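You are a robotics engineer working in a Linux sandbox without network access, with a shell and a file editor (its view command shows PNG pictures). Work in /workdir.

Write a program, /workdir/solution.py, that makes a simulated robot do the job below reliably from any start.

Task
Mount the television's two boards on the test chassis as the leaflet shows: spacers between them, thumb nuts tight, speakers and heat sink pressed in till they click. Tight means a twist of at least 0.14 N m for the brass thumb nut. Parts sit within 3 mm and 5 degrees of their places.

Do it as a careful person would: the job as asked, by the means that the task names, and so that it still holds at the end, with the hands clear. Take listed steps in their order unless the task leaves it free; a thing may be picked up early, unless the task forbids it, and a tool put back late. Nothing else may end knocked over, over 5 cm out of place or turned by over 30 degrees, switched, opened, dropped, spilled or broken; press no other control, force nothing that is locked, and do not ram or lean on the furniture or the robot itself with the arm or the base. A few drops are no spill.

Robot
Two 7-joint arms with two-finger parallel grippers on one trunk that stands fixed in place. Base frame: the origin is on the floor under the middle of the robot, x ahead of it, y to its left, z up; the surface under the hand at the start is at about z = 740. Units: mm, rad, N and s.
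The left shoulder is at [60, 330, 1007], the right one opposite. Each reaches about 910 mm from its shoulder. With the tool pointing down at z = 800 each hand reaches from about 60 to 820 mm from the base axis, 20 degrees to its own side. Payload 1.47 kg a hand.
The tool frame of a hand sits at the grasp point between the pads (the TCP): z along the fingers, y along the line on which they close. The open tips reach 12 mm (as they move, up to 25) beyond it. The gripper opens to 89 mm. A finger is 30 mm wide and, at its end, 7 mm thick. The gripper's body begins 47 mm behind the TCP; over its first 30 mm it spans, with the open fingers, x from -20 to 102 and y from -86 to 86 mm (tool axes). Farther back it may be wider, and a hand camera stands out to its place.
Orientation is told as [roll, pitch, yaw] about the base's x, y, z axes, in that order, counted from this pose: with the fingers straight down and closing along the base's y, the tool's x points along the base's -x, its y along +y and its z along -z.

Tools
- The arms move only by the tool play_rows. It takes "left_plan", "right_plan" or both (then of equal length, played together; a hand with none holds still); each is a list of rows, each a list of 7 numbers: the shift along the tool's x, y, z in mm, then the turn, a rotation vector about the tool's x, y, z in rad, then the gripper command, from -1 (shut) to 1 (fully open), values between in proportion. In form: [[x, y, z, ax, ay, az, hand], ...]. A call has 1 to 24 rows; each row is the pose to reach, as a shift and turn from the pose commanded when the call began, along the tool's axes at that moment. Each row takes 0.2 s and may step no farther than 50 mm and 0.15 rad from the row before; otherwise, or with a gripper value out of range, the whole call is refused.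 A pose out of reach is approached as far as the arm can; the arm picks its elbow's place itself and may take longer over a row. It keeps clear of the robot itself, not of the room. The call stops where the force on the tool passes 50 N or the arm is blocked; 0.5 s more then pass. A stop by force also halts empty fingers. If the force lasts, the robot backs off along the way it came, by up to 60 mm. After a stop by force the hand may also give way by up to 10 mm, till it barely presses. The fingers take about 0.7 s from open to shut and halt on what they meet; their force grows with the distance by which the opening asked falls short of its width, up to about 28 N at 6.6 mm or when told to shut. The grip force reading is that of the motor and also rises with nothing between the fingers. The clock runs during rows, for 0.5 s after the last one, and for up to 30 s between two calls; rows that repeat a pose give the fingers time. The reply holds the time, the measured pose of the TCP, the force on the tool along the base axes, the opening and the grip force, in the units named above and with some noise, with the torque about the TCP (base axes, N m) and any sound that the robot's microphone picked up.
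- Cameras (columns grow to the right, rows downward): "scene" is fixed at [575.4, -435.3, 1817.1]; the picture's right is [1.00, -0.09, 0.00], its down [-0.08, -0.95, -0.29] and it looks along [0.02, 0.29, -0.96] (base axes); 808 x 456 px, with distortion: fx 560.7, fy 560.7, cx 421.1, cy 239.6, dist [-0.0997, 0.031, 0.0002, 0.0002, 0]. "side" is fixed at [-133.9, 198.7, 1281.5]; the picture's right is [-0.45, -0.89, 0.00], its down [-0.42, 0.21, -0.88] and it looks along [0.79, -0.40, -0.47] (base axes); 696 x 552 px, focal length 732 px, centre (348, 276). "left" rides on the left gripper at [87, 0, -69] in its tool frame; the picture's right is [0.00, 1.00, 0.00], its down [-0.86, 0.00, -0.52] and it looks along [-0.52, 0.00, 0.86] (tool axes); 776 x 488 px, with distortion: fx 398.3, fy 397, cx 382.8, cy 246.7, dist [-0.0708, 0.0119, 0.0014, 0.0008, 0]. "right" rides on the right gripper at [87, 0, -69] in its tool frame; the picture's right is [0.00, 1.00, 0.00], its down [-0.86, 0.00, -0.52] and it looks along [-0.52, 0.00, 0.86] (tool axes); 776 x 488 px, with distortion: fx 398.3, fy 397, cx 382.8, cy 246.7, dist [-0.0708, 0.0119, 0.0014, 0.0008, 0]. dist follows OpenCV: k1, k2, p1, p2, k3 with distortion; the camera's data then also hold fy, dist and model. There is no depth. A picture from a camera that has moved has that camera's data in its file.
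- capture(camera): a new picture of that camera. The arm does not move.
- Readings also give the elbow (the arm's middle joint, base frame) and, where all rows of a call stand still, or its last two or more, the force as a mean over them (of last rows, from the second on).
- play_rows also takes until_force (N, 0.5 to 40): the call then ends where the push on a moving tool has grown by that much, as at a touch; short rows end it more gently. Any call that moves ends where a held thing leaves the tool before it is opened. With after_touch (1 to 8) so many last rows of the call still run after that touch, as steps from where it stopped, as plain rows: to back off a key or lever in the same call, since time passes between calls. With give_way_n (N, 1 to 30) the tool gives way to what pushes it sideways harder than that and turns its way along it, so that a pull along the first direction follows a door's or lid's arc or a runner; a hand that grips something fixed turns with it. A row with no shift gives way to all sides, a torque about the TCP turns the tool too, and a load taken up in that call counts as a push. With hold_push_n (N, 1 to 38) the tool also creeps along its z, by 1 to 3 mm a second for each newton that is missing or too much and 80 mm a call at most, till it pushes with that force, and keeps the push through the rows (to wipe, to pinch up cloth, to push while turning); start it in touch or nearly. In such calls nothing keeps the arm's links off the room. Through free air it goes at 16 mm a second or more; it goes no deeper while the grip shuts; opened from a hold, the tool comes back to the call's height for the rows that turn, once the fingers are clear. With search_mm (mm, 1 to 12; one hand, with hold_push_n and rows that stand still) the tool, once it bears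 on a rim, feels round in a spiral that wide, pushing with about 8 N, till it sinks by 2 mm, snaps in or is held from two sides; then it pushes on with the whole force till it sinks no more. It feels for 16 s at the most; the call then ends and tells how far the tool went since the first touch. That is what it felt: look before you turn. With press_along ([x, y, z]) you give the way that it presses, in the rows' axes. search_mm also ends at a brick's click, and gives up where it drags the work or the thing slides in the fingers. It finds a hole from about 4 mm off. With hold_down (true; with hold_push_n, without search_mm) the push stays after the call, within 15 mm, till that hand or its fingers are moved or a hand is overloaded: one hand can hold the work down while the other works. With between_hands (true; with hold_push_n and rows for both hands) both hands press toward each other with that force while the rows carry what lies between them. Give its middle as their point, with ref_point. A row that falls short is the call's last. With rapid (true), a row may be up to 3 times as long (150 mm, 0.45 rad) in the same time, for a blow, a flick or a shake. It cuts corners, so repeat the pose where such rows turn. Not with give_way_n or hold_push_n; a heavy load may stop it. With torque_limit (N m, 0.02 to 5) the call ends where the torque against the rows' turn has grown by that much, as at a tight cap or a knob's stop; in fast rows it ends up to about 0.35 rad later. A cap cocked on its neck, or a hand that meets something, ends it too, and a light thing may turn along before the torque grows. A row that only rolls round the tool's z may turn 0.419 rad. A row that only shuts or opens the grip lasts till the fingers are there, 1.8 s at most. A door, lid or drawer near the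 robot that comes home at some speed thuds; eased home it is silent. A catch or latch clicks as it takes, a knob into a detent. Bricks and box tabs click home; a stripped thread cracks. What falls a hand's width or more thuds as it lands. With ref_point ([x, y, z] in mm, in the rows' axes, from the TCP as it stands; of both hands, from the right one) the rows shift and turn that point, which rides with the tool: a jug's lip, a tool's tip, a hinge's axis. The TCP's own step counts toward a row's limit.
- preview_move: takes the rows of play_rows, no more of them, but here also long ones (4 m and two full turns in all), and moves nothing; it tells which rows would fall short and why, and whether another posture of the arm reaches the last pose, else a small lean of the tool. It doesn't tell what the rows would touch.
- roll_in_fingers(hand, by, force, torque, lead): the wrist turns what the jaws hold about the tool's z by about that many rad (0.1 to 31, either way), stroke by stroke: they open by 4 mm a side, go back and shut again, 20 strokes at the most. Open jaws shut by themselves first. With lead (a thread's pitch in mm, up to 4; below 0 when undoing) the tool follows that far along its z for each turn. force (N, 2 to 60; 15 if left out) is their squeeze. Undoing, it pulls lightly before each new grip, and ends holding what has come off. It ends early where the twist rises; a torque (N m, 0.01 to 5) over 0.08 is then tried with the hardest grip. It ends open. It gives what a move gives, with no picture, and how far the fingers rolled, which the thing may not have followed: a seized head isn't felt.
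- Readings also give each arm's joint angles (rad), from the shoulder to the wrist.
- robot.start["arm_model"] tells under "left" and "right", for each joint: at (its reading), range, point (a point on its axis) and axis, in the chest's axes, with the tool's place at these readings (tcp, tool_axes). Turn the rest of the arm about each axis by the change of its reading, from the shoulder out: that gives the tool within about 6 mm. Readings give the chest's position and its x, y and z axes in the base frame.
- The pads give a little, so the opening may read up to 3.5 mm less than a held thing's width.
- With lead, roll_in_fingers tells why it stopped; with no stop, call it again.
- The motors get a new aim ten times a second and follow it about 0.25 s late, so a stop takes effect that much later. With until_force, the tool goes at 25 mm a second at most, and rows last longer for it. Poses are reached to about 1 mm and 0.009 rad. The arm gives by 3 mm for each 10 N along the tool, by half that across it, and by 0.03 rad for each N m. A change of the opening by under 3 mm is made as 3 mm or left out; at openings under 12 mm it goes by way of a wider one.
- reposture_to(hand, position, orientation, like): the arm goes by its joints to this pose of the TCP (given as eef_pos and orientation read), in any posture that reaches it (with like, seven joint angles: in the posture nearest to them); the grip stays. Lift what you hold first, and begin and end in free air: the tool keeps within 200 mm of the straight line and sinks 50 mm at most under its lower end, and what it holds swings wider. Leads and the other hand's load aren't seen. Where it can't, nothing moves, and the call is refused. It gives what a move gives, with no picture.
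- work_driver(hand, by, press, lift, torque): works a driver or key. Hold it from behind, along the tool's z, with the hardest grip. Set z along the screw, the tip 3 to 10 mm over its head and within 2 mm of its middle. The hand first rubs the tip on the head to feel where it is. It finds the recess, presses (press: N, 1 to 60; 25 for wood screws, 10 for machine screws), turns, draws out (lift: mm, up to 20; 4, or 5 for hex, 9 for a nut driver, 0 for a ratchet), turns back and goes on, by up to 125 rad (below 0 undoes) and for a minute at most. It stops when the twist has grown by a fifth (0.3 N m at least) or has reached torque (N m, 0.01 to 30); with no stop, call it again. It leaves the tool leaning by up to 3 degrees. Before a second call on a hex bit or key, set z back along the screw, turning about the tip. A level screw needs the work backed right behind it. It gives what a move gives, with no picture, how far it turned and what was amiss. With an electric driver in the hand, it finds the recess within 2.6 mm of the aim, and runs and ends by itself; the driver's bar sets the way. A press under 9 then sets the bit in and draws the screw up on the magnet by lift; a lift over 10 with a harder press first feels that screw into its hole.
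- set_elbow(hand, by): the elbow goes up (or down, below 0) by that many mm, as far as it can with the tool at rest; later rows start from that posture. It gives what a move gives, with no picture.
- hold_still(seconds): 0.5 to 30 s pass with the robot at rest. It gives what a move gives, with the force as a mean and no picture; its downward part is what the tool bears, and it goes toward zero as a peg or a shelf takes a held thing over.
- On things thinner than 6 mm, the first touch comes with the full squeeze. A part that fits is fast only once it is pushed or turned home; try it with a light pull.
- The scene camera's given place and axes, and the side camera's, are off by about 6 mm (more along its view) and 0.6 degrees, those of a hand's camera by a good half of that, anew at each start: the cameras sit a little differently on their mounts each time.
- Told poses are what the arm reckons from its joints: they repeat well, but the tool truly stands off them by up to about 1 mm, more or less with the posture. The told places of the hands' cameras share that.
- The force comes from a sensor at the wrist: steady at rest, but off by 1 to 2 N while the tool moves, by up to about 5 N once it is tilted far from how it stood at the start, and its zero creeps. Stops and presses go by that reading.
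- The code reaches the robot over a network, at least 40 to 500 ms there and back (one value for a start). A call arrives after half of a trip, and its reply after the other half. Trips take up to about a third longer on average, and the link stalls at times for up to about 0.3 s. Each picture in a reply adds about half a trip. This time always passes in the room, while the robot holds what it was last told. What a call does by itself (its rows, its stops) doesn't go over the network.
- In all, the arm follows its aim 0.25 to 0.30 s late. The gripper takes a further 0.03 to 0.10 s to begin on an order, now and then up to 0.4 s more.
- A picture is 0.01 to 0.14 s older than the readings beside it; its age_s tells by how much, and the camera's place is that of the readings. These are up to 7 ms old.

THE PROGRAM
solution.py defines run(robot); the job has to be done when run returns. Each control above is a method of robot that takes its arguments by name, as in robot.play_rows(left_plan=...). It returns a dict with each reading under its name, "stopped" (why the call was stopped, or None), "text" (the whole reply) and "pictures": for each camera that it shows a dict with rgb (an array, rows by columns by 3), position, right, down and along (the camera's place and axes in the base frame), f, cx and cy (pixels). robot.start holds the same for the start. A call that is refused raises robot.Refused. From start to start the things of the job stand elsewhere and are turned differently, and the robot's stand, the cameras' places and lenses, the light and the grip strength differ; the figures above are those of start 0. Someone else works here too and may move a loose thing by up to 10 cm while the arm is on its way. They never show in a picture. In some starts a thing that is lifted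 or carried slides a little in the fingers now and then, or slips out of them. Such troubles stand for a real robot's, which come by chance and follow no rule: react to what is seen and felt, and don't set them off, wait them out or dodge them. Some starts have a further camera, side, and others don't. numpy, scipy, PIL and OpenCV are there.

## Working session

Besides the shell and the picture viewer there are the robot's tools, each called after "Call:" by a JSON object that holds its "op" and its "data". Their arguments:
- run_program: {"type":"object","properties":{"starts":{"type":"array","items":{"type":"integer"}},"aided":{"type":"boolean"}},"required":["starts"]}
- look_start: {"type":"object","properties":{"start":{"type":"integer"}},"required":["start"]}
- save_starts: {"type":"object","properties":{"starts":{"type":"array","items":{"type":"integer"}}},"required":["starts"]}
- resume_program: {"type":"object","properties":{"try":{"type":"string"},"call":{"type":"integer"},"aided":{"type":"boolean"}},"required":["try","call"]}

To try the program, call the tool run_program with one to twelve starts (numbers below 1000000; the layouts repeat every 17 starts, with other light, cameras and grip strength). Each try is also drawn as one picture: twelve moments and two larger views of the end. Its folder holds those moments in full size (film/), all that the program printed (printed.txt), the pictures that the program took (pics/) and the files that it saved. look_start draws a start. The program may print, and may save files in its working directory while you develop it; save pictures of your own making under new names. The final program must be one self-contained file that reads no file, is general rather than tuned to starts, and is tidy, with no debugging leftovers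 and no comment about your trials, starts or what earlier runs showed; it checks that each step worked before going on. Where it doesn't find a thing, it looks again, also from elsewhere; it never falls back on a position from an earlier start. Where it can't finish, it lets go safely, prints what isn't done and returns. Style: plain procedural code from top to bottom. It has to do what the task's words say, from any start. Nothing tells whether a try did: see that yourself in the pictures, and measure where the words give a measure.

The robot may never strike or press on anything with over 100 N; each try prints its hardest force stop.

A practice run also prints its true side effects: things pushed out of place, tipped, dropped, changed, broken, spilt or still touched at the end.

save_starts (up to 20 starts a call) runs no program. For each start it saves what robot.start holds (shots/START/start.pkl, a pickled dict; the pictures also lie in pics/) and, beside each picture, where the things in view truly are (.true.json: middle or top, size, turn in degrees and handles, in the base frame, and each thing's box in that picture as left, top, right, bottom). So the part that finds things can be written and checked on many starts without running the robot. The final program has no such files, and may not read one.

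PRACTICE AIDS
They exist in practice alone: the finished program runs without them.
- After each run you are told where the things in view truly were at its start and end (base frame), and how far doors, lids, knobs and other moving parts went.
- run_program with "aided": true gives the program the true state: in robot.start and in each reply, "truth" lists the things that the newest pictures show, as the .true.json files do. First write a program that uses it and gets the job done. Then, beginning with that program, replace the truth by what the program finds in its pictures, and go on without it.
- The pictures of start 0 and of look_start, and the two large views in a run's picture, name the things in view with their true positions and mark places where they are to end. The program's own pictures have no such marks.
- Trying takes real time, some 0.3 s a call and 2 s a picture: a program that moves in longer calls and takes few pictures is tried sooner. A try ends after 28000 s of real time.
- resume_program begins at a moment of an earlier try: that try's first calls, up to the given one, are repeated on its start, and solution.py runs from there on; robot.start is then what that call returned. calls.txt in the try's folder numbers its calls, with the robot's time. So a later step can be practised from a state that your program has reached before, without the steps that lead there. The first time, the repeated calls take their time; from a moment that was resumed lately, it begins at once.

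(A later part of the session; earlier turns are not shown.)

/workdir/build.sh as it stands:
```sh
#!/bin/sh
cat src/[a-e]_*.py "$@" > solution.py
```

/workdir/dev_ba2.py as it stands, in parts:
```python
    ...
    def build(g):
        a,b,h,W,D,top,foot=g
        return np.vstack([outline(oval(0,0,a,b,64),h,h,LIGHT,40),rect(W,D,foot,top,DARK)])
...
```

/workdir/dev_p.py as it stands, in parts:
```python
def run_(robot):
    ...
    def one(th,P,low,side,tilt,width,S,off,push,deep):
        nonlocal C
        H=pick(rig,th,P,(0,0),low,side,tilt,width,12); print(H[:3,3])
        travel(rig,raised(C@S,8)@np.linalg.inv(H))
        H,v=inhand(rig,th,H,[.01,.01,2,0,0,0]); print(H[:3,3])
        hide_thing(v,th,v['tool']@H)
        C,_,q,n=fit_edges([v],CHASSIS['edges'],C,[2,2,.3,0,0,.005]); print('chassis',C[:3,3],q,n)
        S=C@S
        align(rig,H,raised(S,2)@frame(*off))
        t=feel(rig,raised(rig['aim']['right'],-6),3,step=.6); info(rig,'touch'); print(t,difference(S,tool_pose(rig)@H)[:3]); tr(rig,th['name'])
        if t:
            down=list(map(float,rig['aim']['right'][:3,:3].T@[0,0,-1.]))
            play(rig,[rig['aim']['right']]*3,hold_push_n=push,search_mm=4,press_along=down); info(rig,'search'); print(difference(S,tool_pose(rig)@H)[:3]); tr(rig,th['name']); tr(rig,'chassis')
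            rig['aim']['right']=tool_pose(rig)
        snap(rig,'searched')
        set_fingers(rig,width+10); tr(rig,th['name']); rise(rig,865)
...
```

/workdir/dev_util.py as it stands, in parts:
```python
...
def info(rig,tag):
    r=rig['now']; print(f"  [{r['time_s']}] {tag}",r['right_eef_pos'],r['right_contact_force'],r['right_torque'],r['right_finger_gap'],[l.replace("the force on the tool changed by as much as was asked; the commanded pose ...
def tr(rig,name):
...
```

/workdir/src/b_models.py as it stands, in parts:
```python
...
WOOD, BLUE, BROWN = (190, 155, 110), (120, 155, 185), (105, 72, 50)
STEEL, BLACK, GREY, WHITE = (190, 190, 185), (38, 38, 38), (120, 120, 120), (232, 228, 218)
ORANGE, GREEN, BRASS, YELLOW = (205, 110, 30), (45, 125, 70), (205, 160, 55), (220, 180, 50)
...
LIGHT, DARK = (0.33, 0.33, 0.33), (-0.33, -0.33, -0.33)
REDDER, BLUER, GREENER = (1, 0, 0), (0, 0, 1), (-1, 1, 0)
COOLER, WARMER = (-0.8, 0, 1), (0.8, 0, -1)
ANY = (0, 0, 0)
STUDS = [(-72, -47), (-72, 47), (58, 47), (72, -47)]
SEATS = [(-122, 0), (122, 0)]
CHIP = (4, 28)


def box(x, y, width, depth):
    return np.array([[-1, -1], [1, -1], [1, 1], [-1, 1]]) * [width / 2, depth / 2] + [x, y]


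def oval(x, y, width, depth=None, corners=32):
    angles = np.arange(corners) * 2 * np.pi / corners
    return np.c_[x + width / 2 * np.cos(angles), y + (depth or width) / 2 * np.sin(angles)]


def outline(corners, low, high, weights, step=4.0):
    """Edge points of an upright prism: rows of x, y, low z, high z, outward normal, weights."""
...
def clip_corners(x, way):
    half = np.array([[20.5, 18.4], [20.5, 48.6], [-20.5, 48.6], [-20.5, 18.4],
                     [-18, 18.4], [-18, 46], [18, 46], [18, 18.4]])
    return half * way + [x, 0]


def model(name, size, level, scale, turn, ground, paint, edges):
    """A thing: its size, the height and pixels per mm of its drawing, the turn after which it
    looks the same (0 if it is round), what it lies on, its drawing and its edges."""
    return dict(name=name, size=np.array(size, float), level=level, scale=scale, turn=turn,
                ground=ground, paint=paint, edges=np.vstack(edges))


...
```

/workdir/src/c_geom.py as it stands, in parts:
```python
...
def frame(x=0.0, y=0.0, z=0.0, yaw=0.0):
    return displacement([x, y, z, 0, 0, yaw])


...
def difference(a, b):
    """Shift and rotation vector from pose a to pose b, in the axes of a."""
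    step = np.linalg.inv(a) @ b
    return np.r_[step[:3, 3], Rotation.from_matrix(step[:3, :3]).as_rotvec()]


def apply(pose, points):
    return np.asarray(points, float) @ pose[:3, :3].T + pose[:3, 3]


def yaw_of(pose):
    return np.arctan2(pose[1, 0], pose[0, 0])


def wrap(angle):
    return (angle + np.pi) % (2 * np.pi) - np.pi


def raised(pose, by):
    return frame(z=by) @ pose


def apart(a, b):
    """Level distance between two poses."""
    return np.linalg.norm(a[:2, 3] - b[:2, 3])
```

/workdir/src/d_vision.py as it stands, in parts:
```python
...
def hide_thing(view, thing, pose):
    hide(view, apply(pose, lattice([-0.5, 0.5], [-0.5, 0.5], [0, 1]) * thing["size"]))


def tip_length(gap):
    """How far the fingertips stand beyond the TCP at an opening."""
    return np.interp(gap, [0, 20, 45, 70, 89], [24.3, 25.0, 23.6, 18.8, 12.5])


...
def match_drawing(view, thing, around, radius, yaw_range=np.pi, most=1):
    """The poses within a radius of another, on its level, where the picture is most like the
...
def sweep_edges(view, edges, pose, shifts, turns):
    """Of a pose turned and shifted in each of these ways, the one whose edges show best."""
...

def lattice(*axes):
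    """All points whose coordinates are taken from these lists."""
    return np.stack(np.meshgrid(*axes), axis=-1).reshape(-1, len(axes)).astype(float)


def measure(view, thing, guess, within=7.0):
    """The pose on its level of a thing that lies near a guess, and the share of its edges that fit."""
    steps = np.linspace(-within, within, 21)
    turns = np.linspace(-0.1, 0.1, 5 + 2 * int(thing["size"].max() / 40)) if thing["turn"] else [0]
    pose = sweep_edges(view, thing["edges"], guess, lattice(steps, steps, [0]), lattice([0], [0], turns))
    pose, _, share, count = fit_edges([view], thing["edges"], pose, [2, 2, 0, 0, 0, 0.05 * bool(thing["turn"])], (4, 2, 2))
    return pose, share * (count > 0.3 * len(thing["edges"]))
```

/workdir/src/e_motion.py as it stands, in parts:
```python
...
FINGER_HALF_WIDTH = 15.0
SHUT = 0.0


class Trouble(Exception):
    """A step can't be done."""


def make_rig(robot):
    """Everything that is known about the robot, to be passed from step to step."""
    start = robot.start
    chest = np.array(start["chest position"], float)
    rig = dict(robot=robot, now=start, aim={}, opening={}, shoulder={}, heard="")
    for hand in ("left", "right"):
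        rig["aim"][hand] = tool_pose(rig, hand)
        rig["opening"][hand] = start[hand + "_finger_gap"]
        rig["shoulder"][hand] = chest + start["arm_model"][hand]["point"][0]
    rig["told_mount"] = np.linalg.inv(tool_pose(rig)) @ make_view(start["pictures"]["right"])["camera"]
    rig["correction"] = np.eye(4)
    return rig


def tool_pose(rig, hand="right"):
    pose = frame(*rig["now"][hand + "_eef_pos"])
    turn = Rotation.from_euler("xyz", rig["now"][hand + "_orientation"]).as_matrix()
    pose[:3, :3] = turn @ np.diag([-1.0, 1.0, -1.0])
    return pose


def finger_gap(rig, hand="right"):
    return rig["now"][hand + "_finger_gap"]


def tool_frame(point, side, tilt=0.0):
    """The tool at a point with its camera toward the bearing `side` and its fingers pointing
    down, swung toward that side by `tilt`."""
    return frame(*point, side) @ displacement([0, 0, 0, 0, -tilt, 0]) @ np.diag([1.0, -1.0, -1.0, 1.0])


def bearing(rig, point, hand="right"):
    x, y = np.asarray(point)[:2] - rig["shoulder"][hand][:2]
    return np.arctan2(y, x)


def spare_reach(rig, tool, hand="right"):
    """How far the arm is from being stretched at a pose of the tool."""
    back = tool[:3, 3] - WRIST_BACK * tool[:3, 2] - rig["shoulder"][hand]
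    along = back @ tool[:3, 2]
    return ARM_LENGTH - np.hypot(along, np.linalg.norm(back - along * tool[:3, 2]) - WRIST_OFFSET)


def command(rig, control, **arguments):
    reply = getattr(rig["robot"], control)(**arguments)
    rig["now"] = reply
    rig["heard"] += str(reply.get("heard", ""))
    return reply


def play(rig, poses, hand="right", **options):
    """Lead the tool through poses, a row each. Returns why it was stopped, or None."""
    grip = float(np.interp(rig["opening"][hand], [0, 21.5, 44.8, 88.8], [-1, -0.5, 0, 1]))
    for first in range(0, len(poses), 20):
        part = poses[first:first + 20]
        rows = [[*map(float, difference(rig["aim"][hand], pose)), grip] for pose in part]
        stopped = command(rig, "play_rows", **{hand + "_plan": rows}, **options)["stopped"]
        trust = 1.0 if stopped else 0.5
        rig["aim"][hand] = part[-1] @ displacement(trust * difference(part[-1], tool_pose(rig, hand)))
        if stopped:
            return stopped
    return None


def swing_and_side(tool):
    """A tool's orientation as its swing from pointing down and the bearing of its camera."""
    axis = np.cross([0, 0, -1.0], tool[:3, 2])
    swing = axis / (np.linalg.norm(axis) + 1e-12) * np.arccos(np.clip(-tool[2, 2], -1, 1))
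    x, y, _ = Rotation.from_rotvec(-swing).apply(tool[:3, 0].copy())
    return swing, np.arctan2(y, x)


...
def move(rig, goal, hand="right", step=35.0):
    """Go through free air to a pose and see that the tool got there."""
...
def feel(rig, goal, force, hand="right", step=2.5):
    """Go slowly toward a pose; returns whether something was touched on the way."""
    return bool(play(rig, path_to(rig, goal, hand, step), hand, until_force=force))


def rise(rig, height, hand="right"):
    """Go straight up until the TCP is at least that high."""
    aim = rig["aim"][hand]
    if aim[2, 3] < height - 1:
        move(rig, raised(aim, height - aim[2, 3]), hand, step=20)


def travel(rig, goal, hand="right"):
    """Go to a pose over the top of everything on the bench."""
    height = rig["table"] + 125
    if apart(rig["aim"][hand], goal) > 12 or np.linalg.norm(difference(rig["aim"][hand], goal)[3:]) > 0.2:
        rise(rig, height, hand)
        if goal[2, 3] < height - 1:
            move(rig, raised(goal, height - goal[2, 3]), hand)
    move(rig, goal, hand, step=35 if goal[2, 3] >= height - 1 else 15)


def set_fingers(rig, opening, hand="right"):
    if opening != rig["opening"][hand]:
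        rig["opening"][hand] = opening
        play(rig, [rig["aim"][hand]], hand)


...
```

```bash
cd /workdir
python3 - <<'EOF'
import re
s=open('src/b_models.py').read()
head=s[:s.index('def model(')]
body='''def grip(x, y, low, side, width, opening, tilt=0.0):
    """Where a thing is gripped: the place, the height of the fingertips above its underside, the
    bearing of the hand's camera, its width there, the opening to come with and the least tilt."""
    return dict(x=x, y=y, low=low, side=side, width=width, opening=opening, tilt=tilt)


def model(name, size, level, scale, turn, ground, paint, edges, hold=None):
    """A thing: its size, the height and pixels per mm of its drawing, the turn after which it
    looks the same (0 if it is round), what it lies on, its drawing, its edges and its grip."""
    return dict(name=name, size=np.array(size, float), level=level, scale=scale, turn=turn,
                ground=ground, paint=paint, edges=np.vstack(edges), grip=hold, parts=[])


def is_large(thing):
    return thing["size"][0] > 100


def with_part(base, part, seat):
    """The model of a thing that bears another at a seat (x, y, z)."""
    covered = np.all(np.abs(base["edges"][:, :2] - seat[:2]) < part["size"][:2] / 2 + 4, axis=1)
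    edges = part["edges"] + np.r_[seat, seat[2], np.zeros(5)]
    paint = [(corners + seat[:2], colour) for corners, colour in part["paint"]]
    whole = dict(base, edges=np.vstack([base["edges"][~covered], edges]), paint=base["paint"] + paint,
                 parts=base["parts"] + [(part, seat)])
    if is_large(part):
        whole.update(level=seat[2] + part["level"], turn=part["turn"])
    return whole


def by_its_board(chassis):
    """The chassis, to be gripped by the board that lies uppermost on it."""
    board, seat = [(part, seat) for part, seat in chassis["parts"] if is_large(part)][-1]
    return dict(chassis, grip=dict(board["grip"], low=seat[2] + board["grip"]["low"]))


CLIPS = [clip_corners(x, way) for x, _ in SEATS for way in (1, -1)]
CHASSIS = model("chassis", (300, 150, PLATE), PLATE, 0.5, np.pi, [WOOD],
                [(box(0, 0, 300, 150), STEEL)] + [(clip, BLACK) for clip in CLIPS],
                [outline(box(0, 0, 298, 148), 8.7, 8.7, COOLER, 5)]
                + [outline(clip, 9.4, 14.9, DARK, 3) for clip in CLIPS])

RINGS = [(oval(x, y, 14), WHITE) for x, y in STUDS] + [(oval(x, y, 6), BLACK) for x, y in STUDS]
RING_EDGES = [outline(oval(x, y, 14), 2, 2, BLUER) for x, y in STUDS]
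SUPPLY = model("supply board", (170, 120, 2), 4, 0.5, 2 * np.pi, [BROWN],
               [(box(0, 0, 170, 120), ORANGE), (box(0, 0, 15, 90), WHITE),
                (box(-46, 2, 28, 26), YELLOW), (oval(46, 6, 21), GREY)] + RINGS,
               RING_EDGES + [outline(box(0, 0, 170, 120), 2, 2, WARMER, 8)],
               grip(0, 0, 5, np.pi / 2, 15, 25, 0.4))
SIGNAL = model("signal board", (170, 120, 2), 4, 0.5, 2 * np.pi, [BROWN],
               [(box(0, 0, 170, 120), GREEN), (box(0, -16, 74, 14), BLACK),
                (box(*CHIP, 30, 30), BLACK), (box(*CHIP, 14, 14), STEEL),
                (box(-78, 14, 14, 15), WHITE), (box(-78, -10, 14, 15), WHITE),
                (box(42, -45, 16, 18), STEEL)] + RINGS,
               RING_EDGES + [outline(box(0, 0, 170, 120), 2, 2, GREENER, 8)],
               grip(-10, -16, 5, 0, 14, 25, 0.4))
RIBS = [box(x, y, 10, 90) for x in (-42, 42) for y in (-73, 73)]
REST = model("board rest", (200, 290, 8), 8, 0.5, np.pi, [WOOD],
             [(box(0, 0, 200, 290), BROWN)],
             [outline(box(0, 0, 200, 290), 0, 8, DARK, 5)] + [outline(rib, 8, 20, ANY, 8) for rib in RIBS],
             grip(-42, -88, 11, np.pi / 2, 10, 30, 0.2))
PARTS_BOARD = model("parts board", (140, 270, 8), 8, 0.3, np.pi, [WOOD],
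                    [(box(0, 0, 140, 270), BLUE)],
                    [outline(box(0, 0, 140, 270), 0, 8, COOLER, 5)])

SPEAKER = model("speaker", (34, 90, 22), 22, 1.0, np.pi, [BLUE, WOOD],
                [(box(0, 0, 34, 90), BLACK), (oval(0, 0, 29, 76), GREY)],
                [outline(oval(0, 0, 29.2, 75.5, 64), 22.9, 22.9, LIGHT),
                 outline(box(0, 0, 33.3, 89.2), 1.8, 20.5, DARK)],
                grip(0, 0, 7, np.pi / 2, 34, 46, 0.2))
SPACER = model("spacer", (13, 13, 26), 26, 2.0, 0, [BLUE, WOOD],
               [(oval(0, 0, 13), WHITE), (oval(0, 0, 6), BLACK)],
               [outline(oval(0, 0, 13.3), 26, 26, LIGHT), outline(oval(0, 0, 6, corners=20), 26, 26, DARK)],
               grip(0, 0, 11, np.pi / 2, 13, 24))
NUT = model("thumb nut", (20, 20, 13), 13, 1.5, 0, [BLUE, WOOD],
            [(oval(0, 0, 20), BRASS), (oval(0, 0, 5.4), BLACK)],
            [outline(oval(0, 0, 20), 13, 13, ANY), outline(oval(0, 0, 20), 3, 13, ANY),
             outline(oval(0, 0, 5.4, corners=20), 13, 13, DARK)],
            grip(0, 0, 3.5, np.pi / 2, 20, 30))
FINS = [box(x, 0, 1.9, 28) for x in np.linspace(-13.05, 13.05, 7)]
HEAT_SINK = model("heat sink", (28, 28, 16), 16, 2.0, np.pi, [BLUE, WOOD],
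                  [(box(0, 0, 28, 28), (70, 70, 68))] + [(fin, STEEL) for fin in FINS],
                  [outline(fin, 16, 16, REDDER, 5) for fin in FINS],
                  grip(0, 0, 6, np.pi / 2, 28, 38))

'''
head=head.replace('''CHIP = (4, 28)
''','''CHIP = (4, 28)

# Heights above the chassis's underside, and that of the boards above their rest's.
PLATE, CLIP_RIM, COLLAR, SPACER_FOOT, SPACER_TOP, STUD_TIP = 9, 15, 17, 19, 45, 62
NUT_FOOT, THREAD_TOP, CHIP_TOP, BRACKET_RIM = 47, 52, 49, 53
RIB_TOP = 20
''')
open('src/b_models.py','w').write(head+body)

s=open('src/d_vision.py').read()
s=s[:s.index('def measure(')].rstrip()+'''


def measure(view, thing, guess, within=7.0, give=0.0):
    """The pose of a thing that lies near a guess, or None if its edges aren't there. It stays
    on the guess's level, unless `give` says how far that may be off."""
    steps = np.linspace(-within, within, 21)
    turns = np.linspace(-0.1, 0.1, 5 + 2 * int(thing["size"].max() / 40)) if thing["turn"] else [0]
    pose = sweep_edges(view, thing["edges"], guess, lattice(steps, steps, [0]), lattice([0], [0], turns))
    freedom = [2, 2, give, 0, 0, 0.05 * bool(thing["turn"])]
    pose, _, share, count = fit_edges([view], thing["edges"], pose, freedom, (6, 4, 2, 2) if give else (4, 2, 2))
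    return pose if share > 0.55 and count > min(0.3 * len(thing["edges"]), 50) else None
'''
s=s.replace("good\n\n\n\ndef lattice","good\n\n\ndef lattice")
open('src/d_vision.py','w').write(s+"\n")

s=open('src/e_motion.py').read()
s=s.replace('''    """A step can't be done."""
''','''    """A step can't be done."""


class Slip(Trouble):
    """The held thing has left the fingers."""
''')
s=s.replace('''shoulder={}, heard="")''','''shoulder={}, heard="", table=TABLE)''')
s=s.replace('''SHUT = 0.0
''','''SHUT = 0.0
TABLE = 740.0
TRAVEL_HEIGHT = 125.0
''')
s=s.replace('''        if stopped:
            return stopped
    return None''','''        if stopped and "left the tool" in stopped:
            raise Slip("a part slipped out of the fingers")
        if stopped:
            return stopped
    return None''')
s=s.replace('rig["table"] + 125','rig["table"] + TRAVEL_HEIGHT')
s=s.replace('''def command(''','''def in_reach(rig, tool):
    """Whether the right arm reaches a pose, also at the height at which it travels."""
    above = raised(tool, max(0.0, rig["table"] + TRAVEL_HEIGHT - tool[2, 3]))
    return min(spare_reach(rig, tool), spare_reach(rig, above)) > 10


def command(''')
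open('src/e_motion.py','w').write(s.rstrip()+"\n\n")
EOF
cat > src/f_find.py <<'EOF'

# ---------------------------------------------------------------- finding things

def look_at(rig, point, distance, side=None, tilt=0.3):
    """A view of a point that lies so far ahead of the fingers, or None if that is out of reach."""
    side = bearing(rig, point) if side is None else side
    for tilt in np.arange(tilt, 1.0, 0.05):
        tool = tool_frame(point, side, tilt) @ frame(z=-distance)
        if in_reach(rig, tool) and tool[0, 3] > 250:
            travel(rig, tool)
            return look(rig)
    return None


def surface_height(rig, point):
    """The height of what lies uppermost at a place on the bench."""
    height = rig["table"]
    for base, pose in rig["bases"].values():
        local = apply(np.linalg.inv(pose), point)
        for thing, seat in [(base, (0, 0, 0))] + base["parts"]:
            if thing["size"].max() > 50 and np.all(np.abs(local - seat)[:2] < thing["size"][:2] / 2):
                height = max(height, pose[2, 3] + seat[2] + thing["size"][2])
    return height


def on_surface(rig, view, thing, pose):
    """A part's pose moved along the line of sight until the part stands on what lies there."""
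    ray = apply(pose, [0, 0, thing["level"]]) - view["camera"][:3, 3]
    for height in rig["table"] + np.arange(60.0, -1, -1):
        point = pose[:3, 3] + ray * (height - pose[2, 3]) / ray[2]
        if surface_height(rig, point) > height - 0.5:
            break
    return frame(*point[:2], surface_height(rig, point), yaw_of(pose))


def is_mounted(rig, thing, pose):
    """Whether a pose is that of a part which is already in its place on the chassis."""
    chassis, place = rig["bases"]["chassis"]
    return any(part["name"] == thing["name"] and apart(place @ frame(*seat), pose) < 25
               for part, seat in chassis["parts"])


def turned_away(rig, thing, pose):
    """Of the poses in which a thing looks the same, the one whose y points away from the arm."""
    off = wrap(bearing(rig, pose[:3, 3]) + 0.3 - np.pi / 2 - yaw_of(pose))
    return pose @ frame(yaw=thing["turn"] * np.round(off / thing["turn"]) if thing["turn"] else off)


def spots_around(rig, spots, spacing):
    """Places to search: these first, then the bench within reach, outward from the first."""
    xs, ys = np.arange(350, 900, spacing), np.arange(-700, 400, spacing)
    others = [frame(x, y, spots[0][2, 3]) for x, y in lattice(xs, ys)
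              if np.hypot(*([x, y] - rig["shoulder"]["right"][:2])) < 850]
    return spots + sorted(others, key=lambda spot: apart(spot, spots[0]))


def find(rig, thing, spots):
    """The pose of a thing, looked for at these spots and then all over the bench."""
    large = is_large(thing)
    distance, radius = (250, 260) if large else (150, 130)
    for spot in spots_around(rig, spots, radius):
        view = look_at(rig, apply(spot, [0, 0, thing["level"]]), distance)
        for _, pose in match_drawing(view, thing, spot, radius, most=6) if view else []:
            pose = measure(view, thing, pose if large else on_surface(rig, view, thing, pose),
                           within=12 if large else 7, give=3 * large)
            if pose is not None and (large or not is_mounted(rig, thing, pose)):
                return turned_away(rig, thing, pose)
    raise Trouble(f"no {thing['name']} is to be found")


def locate(rig, name, view=None):
    """The pose of the chassis or the parts board, which may have been moved: from the given
    view if it shows it, else by looking for it."""
    thing, pose = rig["bases"][name]
    seen = measure(view, thing, pose) if view else None
    if seen is None:
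        seen = find(rig, thing, [pose])
    rig["bases"][name] = thing, frame(*seen[:2, 3], rig["table"], yaw_of(seen))
    return rig["bases"][name][1]

EOF
cat > src/g_handle.py <<'EOF'

# ---------------------------------------------------------------- handling things

def grip_pose(thing, pose, tilt):
    hold = thing["grip"]
    tip = apply(pose, [hold["x"], hold["y"], hold["low"] + FINGER_HALF_WIDTH * np.sin(tilt)])
    return tool_frame(tip, yaw_of(pose) + hold["side"], tilt) @ frame(z=-tip_length(hold["width"]))


def least_tilt(rig, thing, poses):
    """The least tilt of the tool with which the arm reaches a thing at all these poses."""
    for tilt in np.arange(thing["grip"]["tilt"], 1.0, 0.05):
        if all(in_reach(rig, grip_pose(thing, pose, tilt)) for pose in poses):
            return tilt
    return np.inf


def let_go(rig, thing):
    set_fingers(rig, thing["grip"]["opening"])
    rig["held"] = None
    rise(rig, rig["table"] + TRAVEL_HEIGHT)


def take_hold(rig, thing, spots, goal):
    """Find a thing and grip it so that it can be brought to a goal. Returns its pose in the
    tool's frame."""
    for attempt in range(6):
        set_fingers(rig, thing["grip"]["opening"])
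        pose = find(rig, thing, spots)
        spots = [pose] + spots
        if not thing["turn"]:
            pose = pose @ frame(yaw=[0, 0.8, -0.8][attempt % 3])
        tilt = least_tilt(rig, thing, [pose, goal])
        if tilt == np.inf:
            raise Trouble(f"the {thing['name']} is out of reach")
        travel(rig, raised(grip_pose(thing, pose, tilt), 45))
        pose = measure(look(rig), thing, pose, give=1.0 * is_large(thing))
        if pose is None:
            continue
        tool = grip_pose(thing, pose, tilt)
        move(rig, raised(tool, 25), step=15)
        if not feel(rig, tool, 6, step=4):
            set_fingers(rig, SHUT)
            view = look(rig)
            pose = measure(view, thing, pose, within=1.5)
            if pose is not None and abs(finger_gap(rig) - thing["grip"]["width"]) < 2.5:
                rig["held"] = thing, tool
                return np.linalg.inv(view["tool"]) @ pose
        let_go(rig, thing)
    raise Trouble(f"the {thing['name']} can't be gripped")


def slide(rig, thing, pose, goal):
    """Draw a thing over the bench to a goal. Returns where it is then."""
    for _ in range(3):
        held = take_hold(rig, thing, [pose], goal)
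        start = tool_pose(rig) @ held
        try:
            feel(rig, raised(goal, start[2, 3] - goal[2, 3]) @ np.linalg.inv(held), 25, step=5)
        except Slip:
            pass
        pose = tool_pose(rig) @ held
        let_go(rig, thing)
        seen = measure(look(rig), thing, pose)
        pose = find(rig, thing, [pose]) if seen is None else seen
        if apart(pose, goal) < 8:
            return pose
    raise Trouble(f"the {thing['name']} can't be slid to where it is needed")


def seen_in_hand(rig, view, thing, held):
    """The held thing's pose in the tool's frame, after whatever it has slid in the fingers."""
    pose = sweep_edges(view, thing["edges"], view["tool"] @ held,
                       lattice([0], [0], np.arange(-12, 2.0)), [[0, 0, 0]])
    freedom = [2, 2, 3, 0.03, 0.03, 0.03] if thing["size"].max() > 50 else [0.2, 0.2, 2, 0, 0, 0]
    pose, _, share, _ = fit_edges([view], thing["edges"], pose, freedom)
    return np.linalg.inv(view["tool"]) @ pose if share > 0.4 else held


def foot_height(rig, held):
    """How high the held thing's underside is above the bench."""
    return (tool_pose(rig) @ held)[2, 3] - rig["table"]


def lower(rig, held, level):
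    """Lower the held thing until it touches something, slowly about the level where it should."""
    for above, force, step in ((3, 5, 4), (-3, 3, 0.7)):
        way = foot_height(rig, held) - level - above
        if way > 1 and feel(rig, raised(rig["aim"]["right"], -way), force, step=step):
            return True
    return False


def feel_for_opening(rig):
    """Feel round on a rim until the held thing sinks in."""
    down = [float(part) for part in -rig["aim"]["right"][2, :3]]
    play(rig, [rig["aim"]["right"]] * 3, hold_push_n=5, search_mm=4, press_along=down)
    rig["aim"]["right"] = tool_pose(rig)


def set_in(rig, thing, held, seat, rim):
    """Carry the held thing over its seat on the chassis and lower it past the rim into it.
    Returns whether it went down to the seat."""
    turn = 0 if thing["turn"] else np.pi / 2 - thing["grip"]["side"]
    tool = rig["bases"]["chassis"][1] @ frame(*seat, turn) @ np.linalg.inv(held)
    travel(rig, raised(tool, rig["table"] + TRAVEL_HEIGHT - tool[2, 3]))
    view = look(rig)
    held = seen_in_hand(rig, view, thing, held)
    hide_thing(view, thing, view["tool"] @ held)
    chassis = locate(rig, "chassis", view)
    tool = chassis @ frame(*seat, turn) @ np.linalg.inv(held)
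    travel(rig, raised(tool, rig["table"] + TRAVEL_HEIGHT - tool[2, 3]))
    for level in (rim, seat[2], seat[2]):
        if lower(rig, held, level) and foot_height(rig, held) > seat[2] + 1.5:
            feel_for_opening(rig)
        if foot_height(rig, held) < seat[2] + 2.5:
            return abs(foot_height(rig, held) - seat[2]) < 2.5
    return False


def put_back(rig):
    """Set what the hand holds down where it was taken from."""
    thing, tool = rig["held"]
    travel(rig, raised(tool, 30))
    feel(rig, raised(tool, -1), 4, step=2)
    let_go(rig, thing)


def press_in(rig, thing, seat):
    """Press a part that lies in its seat with the fingertips until it clicks."""
    chassis = locate(rig, "chassis", look(rig))
    top = dict(thing, grip=dict(thing["grip"], low=thing["size"][2], width=thing["size"][0] - 14))
    place = chassis @ frame(*seat)
    tilt = least_tilt(rig, dict(top, grip=dict(top["grip"], tilt=0.0)), [place @ frame(y=15)])
    tool = grip_pose(top, place @ frame(y=FINGER_HALF_WIDTH * np.cos(tilt) * (tilt > 0)), tilt)
    set_fingers(rig, top["grip"]["width"])
    travel(rig, raised(tool, 30))
    feel(rig, raised(tool, 4), 5, step=4)
    for force in (22, 28, 34):
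        if not rig["heard"]:
            feel(rig, raised(tool, -16), force, step=0.8)
    rise(rig, rig["table"] + TRAVEL_HEIGHT)
    return bool(rig["heard"])


def screw_down(rig, thing, seat):
    """Turn a nut that rests on its stud's thread until it is tight."""
    for _ in range(10):
        stud = rig["bases"]["chassis"][1] @ frame(*seat)
        tip = apply(stud, [0, 0, 7.5])
        travel(rig, tool_frame(tip, bearing(rig, tip) + 1.05) @ frame(z=-tip_length(thing["grip"]["width"])))
        reply = command(rig, "roll_in_fingers", hand="right", by=2 * np.pi, force=15, torque=0.2, lead=1.0)
        rig["aim"]["right"] = tool_pose(rig)
        if reply["stopped"]:
            break
    rise(rig, rig["table"] + TRAVEL_HEIGHT)
    return bool(reply["stopped"])


def sits(rig, thing, seat):
    """Whether the camera sees a part in its seat on the chassis."""
    view = look(rig)
    chassis, pose = rig["bases"]["chassis"]
    pose = measure(view, with_part(chassis, thing, seat), pose)
    seen = None if pose is None else measure(view, thing, pose @ frame(*seat), within=1.5)
    if seen is None or apart(seen, pose @ frame(*seat)) > 2:
        return False
    rig["bases"]["chassis"] = with_part(chassis, thing, seat), pose
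    return True


def mount(rig, thing, spots, seat, rim, rest_level=None, fasten=None):
    """Fetch a part, set it in its seat on the chassis, fasten it and see that it sits."""
    first_seat = (*seat[:2], rest_level or seat[2])
    for _ in range(5):
        try:
            held = take_hold(rig, thing, spots, rig["bases"]["chassis"][1] @ frame(*seat))
            move(rig, raised(rig["aim"]["right"], 20), step=5)
            rig["heard"] = ""
            if not any(set_in(rig, thing, held, first_seat, rim) for _ in range(3)):
                put_back(rig)
                continue
        except Slip:
            spots = [frame(*tool_pose(rig)[:2, 3], spots[0][2, 3])] + spots
            let_go(rig, thing)
            continue
        let_go(rig, thing)
        if fasten and not fasten(rig, thing, seat):
            raise Trouble(f"a {thing['name']} can't be fastened")
        if sits(rig, thing, seat):
            return
        spots = [rig["bases"]["chassis"][1] @ frame(*seat)] + spots
    raise Trouble(f"a {thing['name']} can't be brought into its place")

EOF
cat > src/h_job.py <<'EOF'

# ---------------------------------------------------------------- the job

def park(rig, hand):
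    outward = 70 if hand == "left" else -70
    goal = tool_frame(rig["shoulder"][hand] + [230, outward, 90], swing_and_side(rig["aim"][hand])[1])
    rise(rig, rig["table"] + 200, hand)
    move(rig, goal, hand)


def survey(rig):
    """Find the chassis, feel its height, calibrate the hand's camera on it and find the parts board."""
    rig["bases"] = {}
    park(rig, "left")
    chassis = find(rig, CHASSIS, [frame(600, -100, rig["table"])])
    set_fingers(rig, 12)
    tip = apply(chassis, [-25, -40, 0])
    tool = tool_frame([*tip[:2], rig["table"] + PLATE], bearing(rig, tip)) @ frame(z=-tip_length(12))
    travel(rig, raised(tool, 40))
    if not (feel(rig, raised(tool, 8), 5, step=3) or feel(rig, raised(tool, -25), 4, step=1)):
        raise Trouble("the chassis can't be felt where it is seen")
    rig["table"] += tool_pose(rig)[2, 3] - tool[2, 3]
    rise(rig, rig["table"] + TRAVEL_HEIGHT)
    set_fingers(rig, SPEAKER["grip"]["opening"])

    chassis = frame(*chassis[:2, 3], rig["table"], yaw_of(chassis))
    point = apply(chassis, [-35, -30, PLATE])
    views = [look_at(rig, point, distance, bearing(rig, point) + turn, tilt) for distance, turn, tilt in
             ((110, 0, 0), (160, -1.3, 0), (170, 0, 0.45), (160, 1.3, 0))]
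    views = [view for view in views if view]
    chassis, rig["correction"], share, _ = fit_edges(views, CHASSIS["edges"], chassis, [10, 10, 0, 0, 0, 0.1],
                                                     (14, 8, 4, 2, 2), [4, 4, 6, 0.01, 0.01, 0.01])
    if share < 0.6:
        raise Trouble("the hand's camera can't be calibrated on the chassis")
    rig["bases"]["chassis"], rig["chassis home"] = (CHASSIS, chassis), chassis
    rig["bases"]["parts board"] = PARTS_BOARD, chassis @ frame(-260, 0)
    locate(rig, "parts board")


def on_parts_board(rig, y):
    return [rig["bases"]["parts board"][1] @ frame(0, y, PARTS_BOARD["size"][2])]


def mount_speakers(rig):
    for x, y in SEATS:
        mount(rig, SPEAKER, on_parts_board(rig, 70), (x, y, PLATE), CLIP_RIM, PLATE + 1, press_in)


def mount_supply_board(rig):
    pose = find(rig, SUPPLY, [rig["chassis home"] @ frame(310, -73, RIB_TOP)])
    rig["rest home"] = pose @ frame(0, 73, -RIB_TOP)
    mount(rig, SUPPLY, [pose], (0, 0, COLLAR), STUD_TIP)


def drawn_in(pose, way, reached, most):
    """A pose drawn against the y of `way` by the least that makes it reached."""
    for pull in np.arange(0, most, 5.0):
        goal = frame(*(-pull * way[:3, 1])) @ pose
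        if reached(goal):
            break
    return goal


def slide_chassis(rig, goal):
    chassis, pose = rig["bases"]["chassis"]
    if apart(pose, goal) > 8:
        rig["bases"]["chassis"] = chassis, slide(rig, by_its_board(chassis), pose, goal)
        locate(rig, "chassis")


def mount_spacers(rig):
    def studs_reached(pose):
        return all(in_reach(rig, tool_frame(apply(pose, [x, y + 10, STUD_TIP]), 0)) for x, y in STUDS)

    slide_chassis(rig, drawn_in(rig["bases"]["chassis"][1], rig["bases"]["parts board"][1], studs_reached, 140))
    for x, y in STUDS:
        mount(rig, SPACER, on_parts_board(rig, -40), (x, y, SPACER_FOOT), STUD_TIP)


def mount_signal_board(rig):
    seat = (0, 73, RIB_TOP)
    home = rig["rest home"]
    near = drawn_in(home, home, lambda pose: least_tilt(rig, SIGNAL, [pose @ frame(*seat) @ frame(y=10)]) < 0.65, 105)
    if apart(home, near) > 8:
        near = slide(rig, with_part(REST, SIGNAL, seat), home, near)
    mount(rig, SIGNAL, [near @ frame(*seat)], (0, 0, SPACER_TOP), STUD_TIP)
    if apart(home, near) > 8:
        slide(rig, REST, near, home)


def mount_nuts(rig):
    for x, y in STUDS:
        mount(rig, NUT, on_parts_board(rig, -70), (x, y, NUT_FOOT), STUD_TIP, THREAD_TOP, screw_down)


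def mount_heat_sink(rig):
    mount(rig, HEAT_SINK, on_parts_board(rig, -20), (*CHIP, CHIP_TOP), BRACKET_RIM, CHIP_TOP + 1, press_in)


def return_chassis(rig):
    slide_chassis(rig, rig["chassis home"])


def run(robot):
    steps = [("find the chassis", survey),
             ("press the speakers into their clips", mount_speakers),
             ("set the supply board on the studs", mount_supply_board),
             ("put the spacers on the studs", mount_spacers),
             ("set the signal board on the spacers", mount_signal_board),
             ("tighten the thumb nuts", mount_nuts),
             ("press the heat sink onto its chip", mount_heat_sink),
             ("slide the chassis back to its place", return_chassis)]
    rig = make_rig(robot)
    rig["held"] = None
    for number, (words, step) in enumerate(steps):
        try:
            step(rig)
        except (Trouble, robot.Refused) as trouble:
            print(f"Stopped, since {trouble}. Not done: " + "; ".join(words for words, _ in steps[number:]))
            break
        print("Done:", words)
    try:
        if rig["held"]:
            put_back(rig)
        park(rig, "right")
    except (Trouble, robot.Refused) as trouble:
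        print(f"The hand isn't parked, since {trouble}")
EOF
cat > dev_log.py <<'EOF'


# ---- development logging
import pickle, time, traceback
np.set_printoptions(precision=1,suppress=True,linewidth=220)
LOG=[]; RIG=[None]; OUT=open('trace.txt','w')
def say(*a):
    t=RIG[0]['now'].get('time_s') if RIG[0] else 0
    print(f'[{t}]',*a,file=OUT,flush=True)
def fmt(x):
    if isinstance(x,np.ndarray) and x.shape==(4,4): return f"<{x[0,3]:.1f} {x[1,3]:.1f} {x[2,3]:.1f} {np.degrees(yaw_of(x)):.1f}d>"
    if isinstance(x,dict): return x.get('name') or (f"view{x['n']}" if 'n' in x else '')
    if isinstance(x,(list,tuple)): return '['+' '.join(fmt(y) for y in x[:4])+']'
    if isinstance(x,float): return f'{x:.2f}'
    if callable(x): return x.__name__
    return str(x)
def traced(name,before=False):
    f=globals()[name]
    def g(*a,**k):
        if before: say(name,*map(fmt,a),'...')
        r=f(*a,**k); say(' ',name,*map(fmt,a),'->',fmt(r)); return r
    g.__name__=name; globals()[name]=g
for n in 'measure lower seen_in_hand sits match_drawing'.split(): traced(n)
for n in 'find take_hold slide set_in press_in screw_down mount put_back'.split(): traced(n,True)
_look,_command,_make_rig,_run,_fit=look,command,make_rig,run,fit_edges
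def fit_edges(views,edges,pose,freedom,*a,**k):
    r=_fit(views,edges,pose,freedom,*a,**k); d=difference(pose,r[0])
    say('    fit',fmt(views),f'share {r[2]:.2f} n {r[3]}/{len(edges)}',d[:3],1000*d[3:],*([difference(np.eye(4),r[1])*[1,1,1,1e3,1e3,1e3]] if len(views)>1 else [])); return r
def look(rig):
    v=_look(rig); v['n']=len(LOG)
    LOG.append(dict(v,gap=finger_gap(rig),rgb=cv2.imencode('.jpg',v['rgb'].round().astype(np.uint8),[1,97,cv2.IMWRITE_JPEG_SAMPLING_FACTOR,cv2.IMWRITE_JPEG_SAMPLING_FACTOR_444])[1],usable=None)); return v
def command(rig,control,**a):
    r=_command(rig,control,**a)
    rest=[l[:230] for l in r['text'].split('\n') if not l.startswith(('left','right_','right joints','chest','time_s'))]
    rest=[l.replace("the force on the tool changed by as much as was asked; the commanded pose now lies on the row's line, as far along as the tool got","TOUCH") for l in rest]
    if rest or 'until_force' in a: say('      cmd',control,{k:v for k,v in a.items() if 'plan' not in k and k!='press_along'},r['right_eef_pos'],r['right_contact_force'],r['right_finger_gap'],rest)
    return r
def make_rig(robot):
    RIG[0]=_make_rig(robot); return RIG[0]
def run(robot):
    try: _run(robot)
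    except Exception: traceback.print_exc(); print(traceback.format_exc())
    finally: pickle.dump(LOG,open('log.pkl','wb')); print('table',RIG[0]['table'],'cpu',round(time.process_time()),'views',len(LOG))
EOF
./build.sh dev_log.py; python3 -c "import solution"; rm -f trace.txt
```

```text
Traceback (most recent call last):
  File "<string>", line 1, in <module>
    import solution
  File "/workdir/solution.py", line 579, in <module>
    for n in 'measure lower seen_in_hand sits match_drawing'.split(): traced(n)
                                                                      ~~~~~~^^^
  File "/workdir/solution.py", line 574, in traced
    f=globals()[name]
      ~~~~~~~~~^^^^^^
KeyError: 'lower'
```

Call:
{"op": "run_program", "data": {"starts": [0]}}

```text
start 0: the program crashed; ended at 0 s after 0 calls; force stops 0; side effects: none; picture: runs/020_start0/film.png
truly, at the start (base frame, mm): steel test chassis middle [687.0, -141.0, 771.0], turned -45.0 degrees; orange television supply board middle [815.0, -406.0, 771.0], turned -50.0 degrees; green television signal board middle [928.0, -312.0, 770.0], turned -50.0 degrees; white nylon spacer middle [445.0, 47.0, 761.0], turned -49.0 degrees; white nylon spacer middle [506.0, -23.0, 761.0], turned -49.0 degrees; white nylon spacer middle [403.0, 28.0, 761.0], turned -83.0 degrees; white nylon spacer middle [493.0, -58.0, 761.0], turned 129.0 degrees; brass thumb nut middle [438.0, -21.0, 754.0], turned -49.0 degrees; brass thumb nut middle [368.0, -21.0, 754.0], turned -49.0 degrees; brass thumb nut middle [398.0, -56.0, 754.0], turned -49.0 degrees; brass thumb nut middle [428.0, -90.0, 754.0], turned -49.0 degrees; finned heat sink middle [476.0, 12.0, 756.0], turned -49.0 degrees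; black oblong speaker middle [515.0, 92.0, 759.0], turned -49.0 degrees; black oblong speaker middle [560.0, 39.0, 759.0], turned -49.0 degrees; pegged parts board middle [476.0, 12.0, 748.0], turned -49.0 degrees; red t-shirt middle [673.0, 234.0, 772.0], its own corners (two of the hem, then the upper outer ends) [[614.0, 286.0, 741.0], [671.0, 241.0, 741.0], [639.0, 129.0, 741.0], [689.0, 327.0, 741.0]], the middle of its top edge [717.0, 158.0, 745.0], 20% lying open
truly, at the end (base frame, mm): steel test chassis middle [687.0, -141.0, 771.0], turned -45.0 degrees; orange television supply board middle [815.0, -406.0, 771.0], turned -50.0 degrees; green television signal board middle [928.0, -312.0, 770.0], turned -50.0 degrees; white nylon spacer middle [445.0, 47.0, 761.0], turned -49.0 degrees; white nylon spacer middle [506.0, -23.0, 761.0], turned -49.0 degrees; white nylon spacer middle [403.0, 28.0, 761.0], turned -83.0 degrees; white nylon spacer middle [493.0, -58.0, 761.0], turned 129.0 degrees; brass thumb nut middle [438.0, -21.0, 754.0], turned -49.0 degrees; brass thumb nut middle [368.0, -21.0, 754.0], turned -49.0 degrees; brass thumb nut middle [398.0, -56.0, 754.0], turned -49.0 degrees; brass thumb nut middle [428.0, -90.0, 754.0], turned -49.0 degrees; finned heat sink middle [476.0, 12.0, 756.0], turned -49.0 degrees; black oblong speaker middle [515.0, 92.0, 759.0], turned -49.0 degrees; black oblong speaker middle [560.0, 39.0, 759.0], turned -49.0 degrees; pegged parts board middle [476.0, 12.0, 748.0], turned -49.0 degrees; red t-shirt middle [673.0, 234.0, 772.0], its own corners (two of the hem, then the upper outer ends) [[614.0, 286.0, 741.0], [671.0, 241.0, 741.0], [639.0, 129.0, 741.0], [689.0, 327.0, 741.0]], the middle of its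 top edge [717.0, 158.0, 745.0], 20% lying open
Traceback (most recent call last):
  File "solution.py", line 579, in <module>
    for n in 'measure lower seen_in_hand sits match_drawing'.split(): traced(n)
                                                                      ~~~~~~^^^
  File "solution.py", line 574, in traced
    f=globals()[name]
      ~~~~~~~~~^^^^^^
KeyError: 'lower'
```

```bash
cd /workdir; cat > build.sh <<'EOF'
#!/bin/sh
cat src/[a-z]_*.py "$@" > solution.py && (cd /tmp && python3 -c "import runpy; runpy.run_path('/workdir/solution.py'); print('built')")
EOF
./build.sh dev_log.py
```

```text
built
```

Call:
{"op": "run_program", "data": {"starts": [0]}}

```text
start 0: the program ran to its end; ended at 160 s after 82 calls; force stops 0; side effects: none; picture: runs/021_start0/film.png
truly, at the start (base frame, mm): steel test chassis middle [687.0, -141.0, 771.0], turned -45.0 degrees; orange television supply board middle [815.0, -406.0, 771.0], turned -50.0 degrees; green television signal board middle [928.0, -312.0, 770.0], turned -50.0 degrees; white nylon spacer middle [445.0, 47.0, 761.0], turned -49.0 degrees; white nylon spacer middle [506.0, -23.0, 761.0], turned -49.0 degrees; white nylon spacer middle [403.0, 28.0, 761.0], turned -83.0 degrees; white nylon spacer middle [493.0, -58.0, 761.0], turned 129.0 degrees; brass thumb nut middle [438.0, -21.0, 754.0], turned -49.0 degrees; brass thumb nut middle [368.0, -21.0, 754.0], turned -49.0 degrees; brass thumb nut middle [398.0, -56.0, 754.0], turned -49.0 degrees; brass thumb nut middle [428.0, -90.0, 754.0], turned -49.0 degrees; finned heat sink middle [476.0, 12.0, 756.0], turned -49.0 degrees; black oblong speaker middle [515.0, 92.0, 759.0], turned -49.0 degrees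; black oblong speaker middle [560.0, 39.0, 759.0], turned -49.0 degrees; pegged parts board middle [476.0, 12.0, 748.0], turned -49.0 degrees; red t-shirt middle [673.0, 234.0, 772.0], its own corners (two of the hem, then the upper outer ends) [[614.0, 286.0, 741.0], [671.0, 241.0, 741.0], [639.0, 129.0, 741.0], [689.0, 327.0, 741.0]], the middle of its top edge [717.0, 158.0, 745.0], 20% lying open
truly, at the end (base frame, mm): steel test chassis middle [686.0, -142.0, 771.0], turned -44.0 degrees; orange television supply board middle [815.0, -406.0, 771.0], turned -50.0 degrees; green television signal board middle [928.0, -312.0, 770.0], turned -50.0 degrees; white nylon spacer middle [445.0, 47.0, 761.0], turned -49.0 degrees; white nylon spacer middle [506.0, -23.0, 761.0], turned -49.0 degrees; white nylon spacer middle [403.0, 28.0, 761.0], turned -83.0 degrees; white nylon spacer middle [493.0, -58.0, 761.0], turned 129.0 degrees; brass thumb nut middle [438.0, -21.0, 754.0], turned -49.0 degrees; brass thumb nut middle [368.0, -21.0, 754.0], turned -49.0 degrees; brass thumb nut middle [398.0, -56.0, 754.0], turned -49.0 degrees; brass thumb nut middle [428.0, -90.0, 754.0], turned -49.0 degrees; finned heat sink middle [476.0, 12.0, 756.0], turned -49.0 degrees; black oblong speaker middle [599.0, -57.0, 760.0], turned -44.0 degrees; black oblong speaker middle [774.0, -227.0, 760.0], turned -44.0 degrees; door middle [293.0, 646.0, 999.0], turned to 0.0 degrees (shut 0.0, open 100.0)
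truly, parts that move: door turns from 0 (shut) to 100 (open) degrees: 0 at the start, 0 to 0 on the way, 0 at the end
Done: find the chassis
Stopped, since a part slipped out of the fingers. Not done: press the speakers into their clips; set the supply board on the studs; put the spacers on the studs; set the signal board on the spacers; tighten the thumb nuts; press the heat sink onto its chip; slide the chassis back to its place
table 740.78 cpu 16 views 17
```

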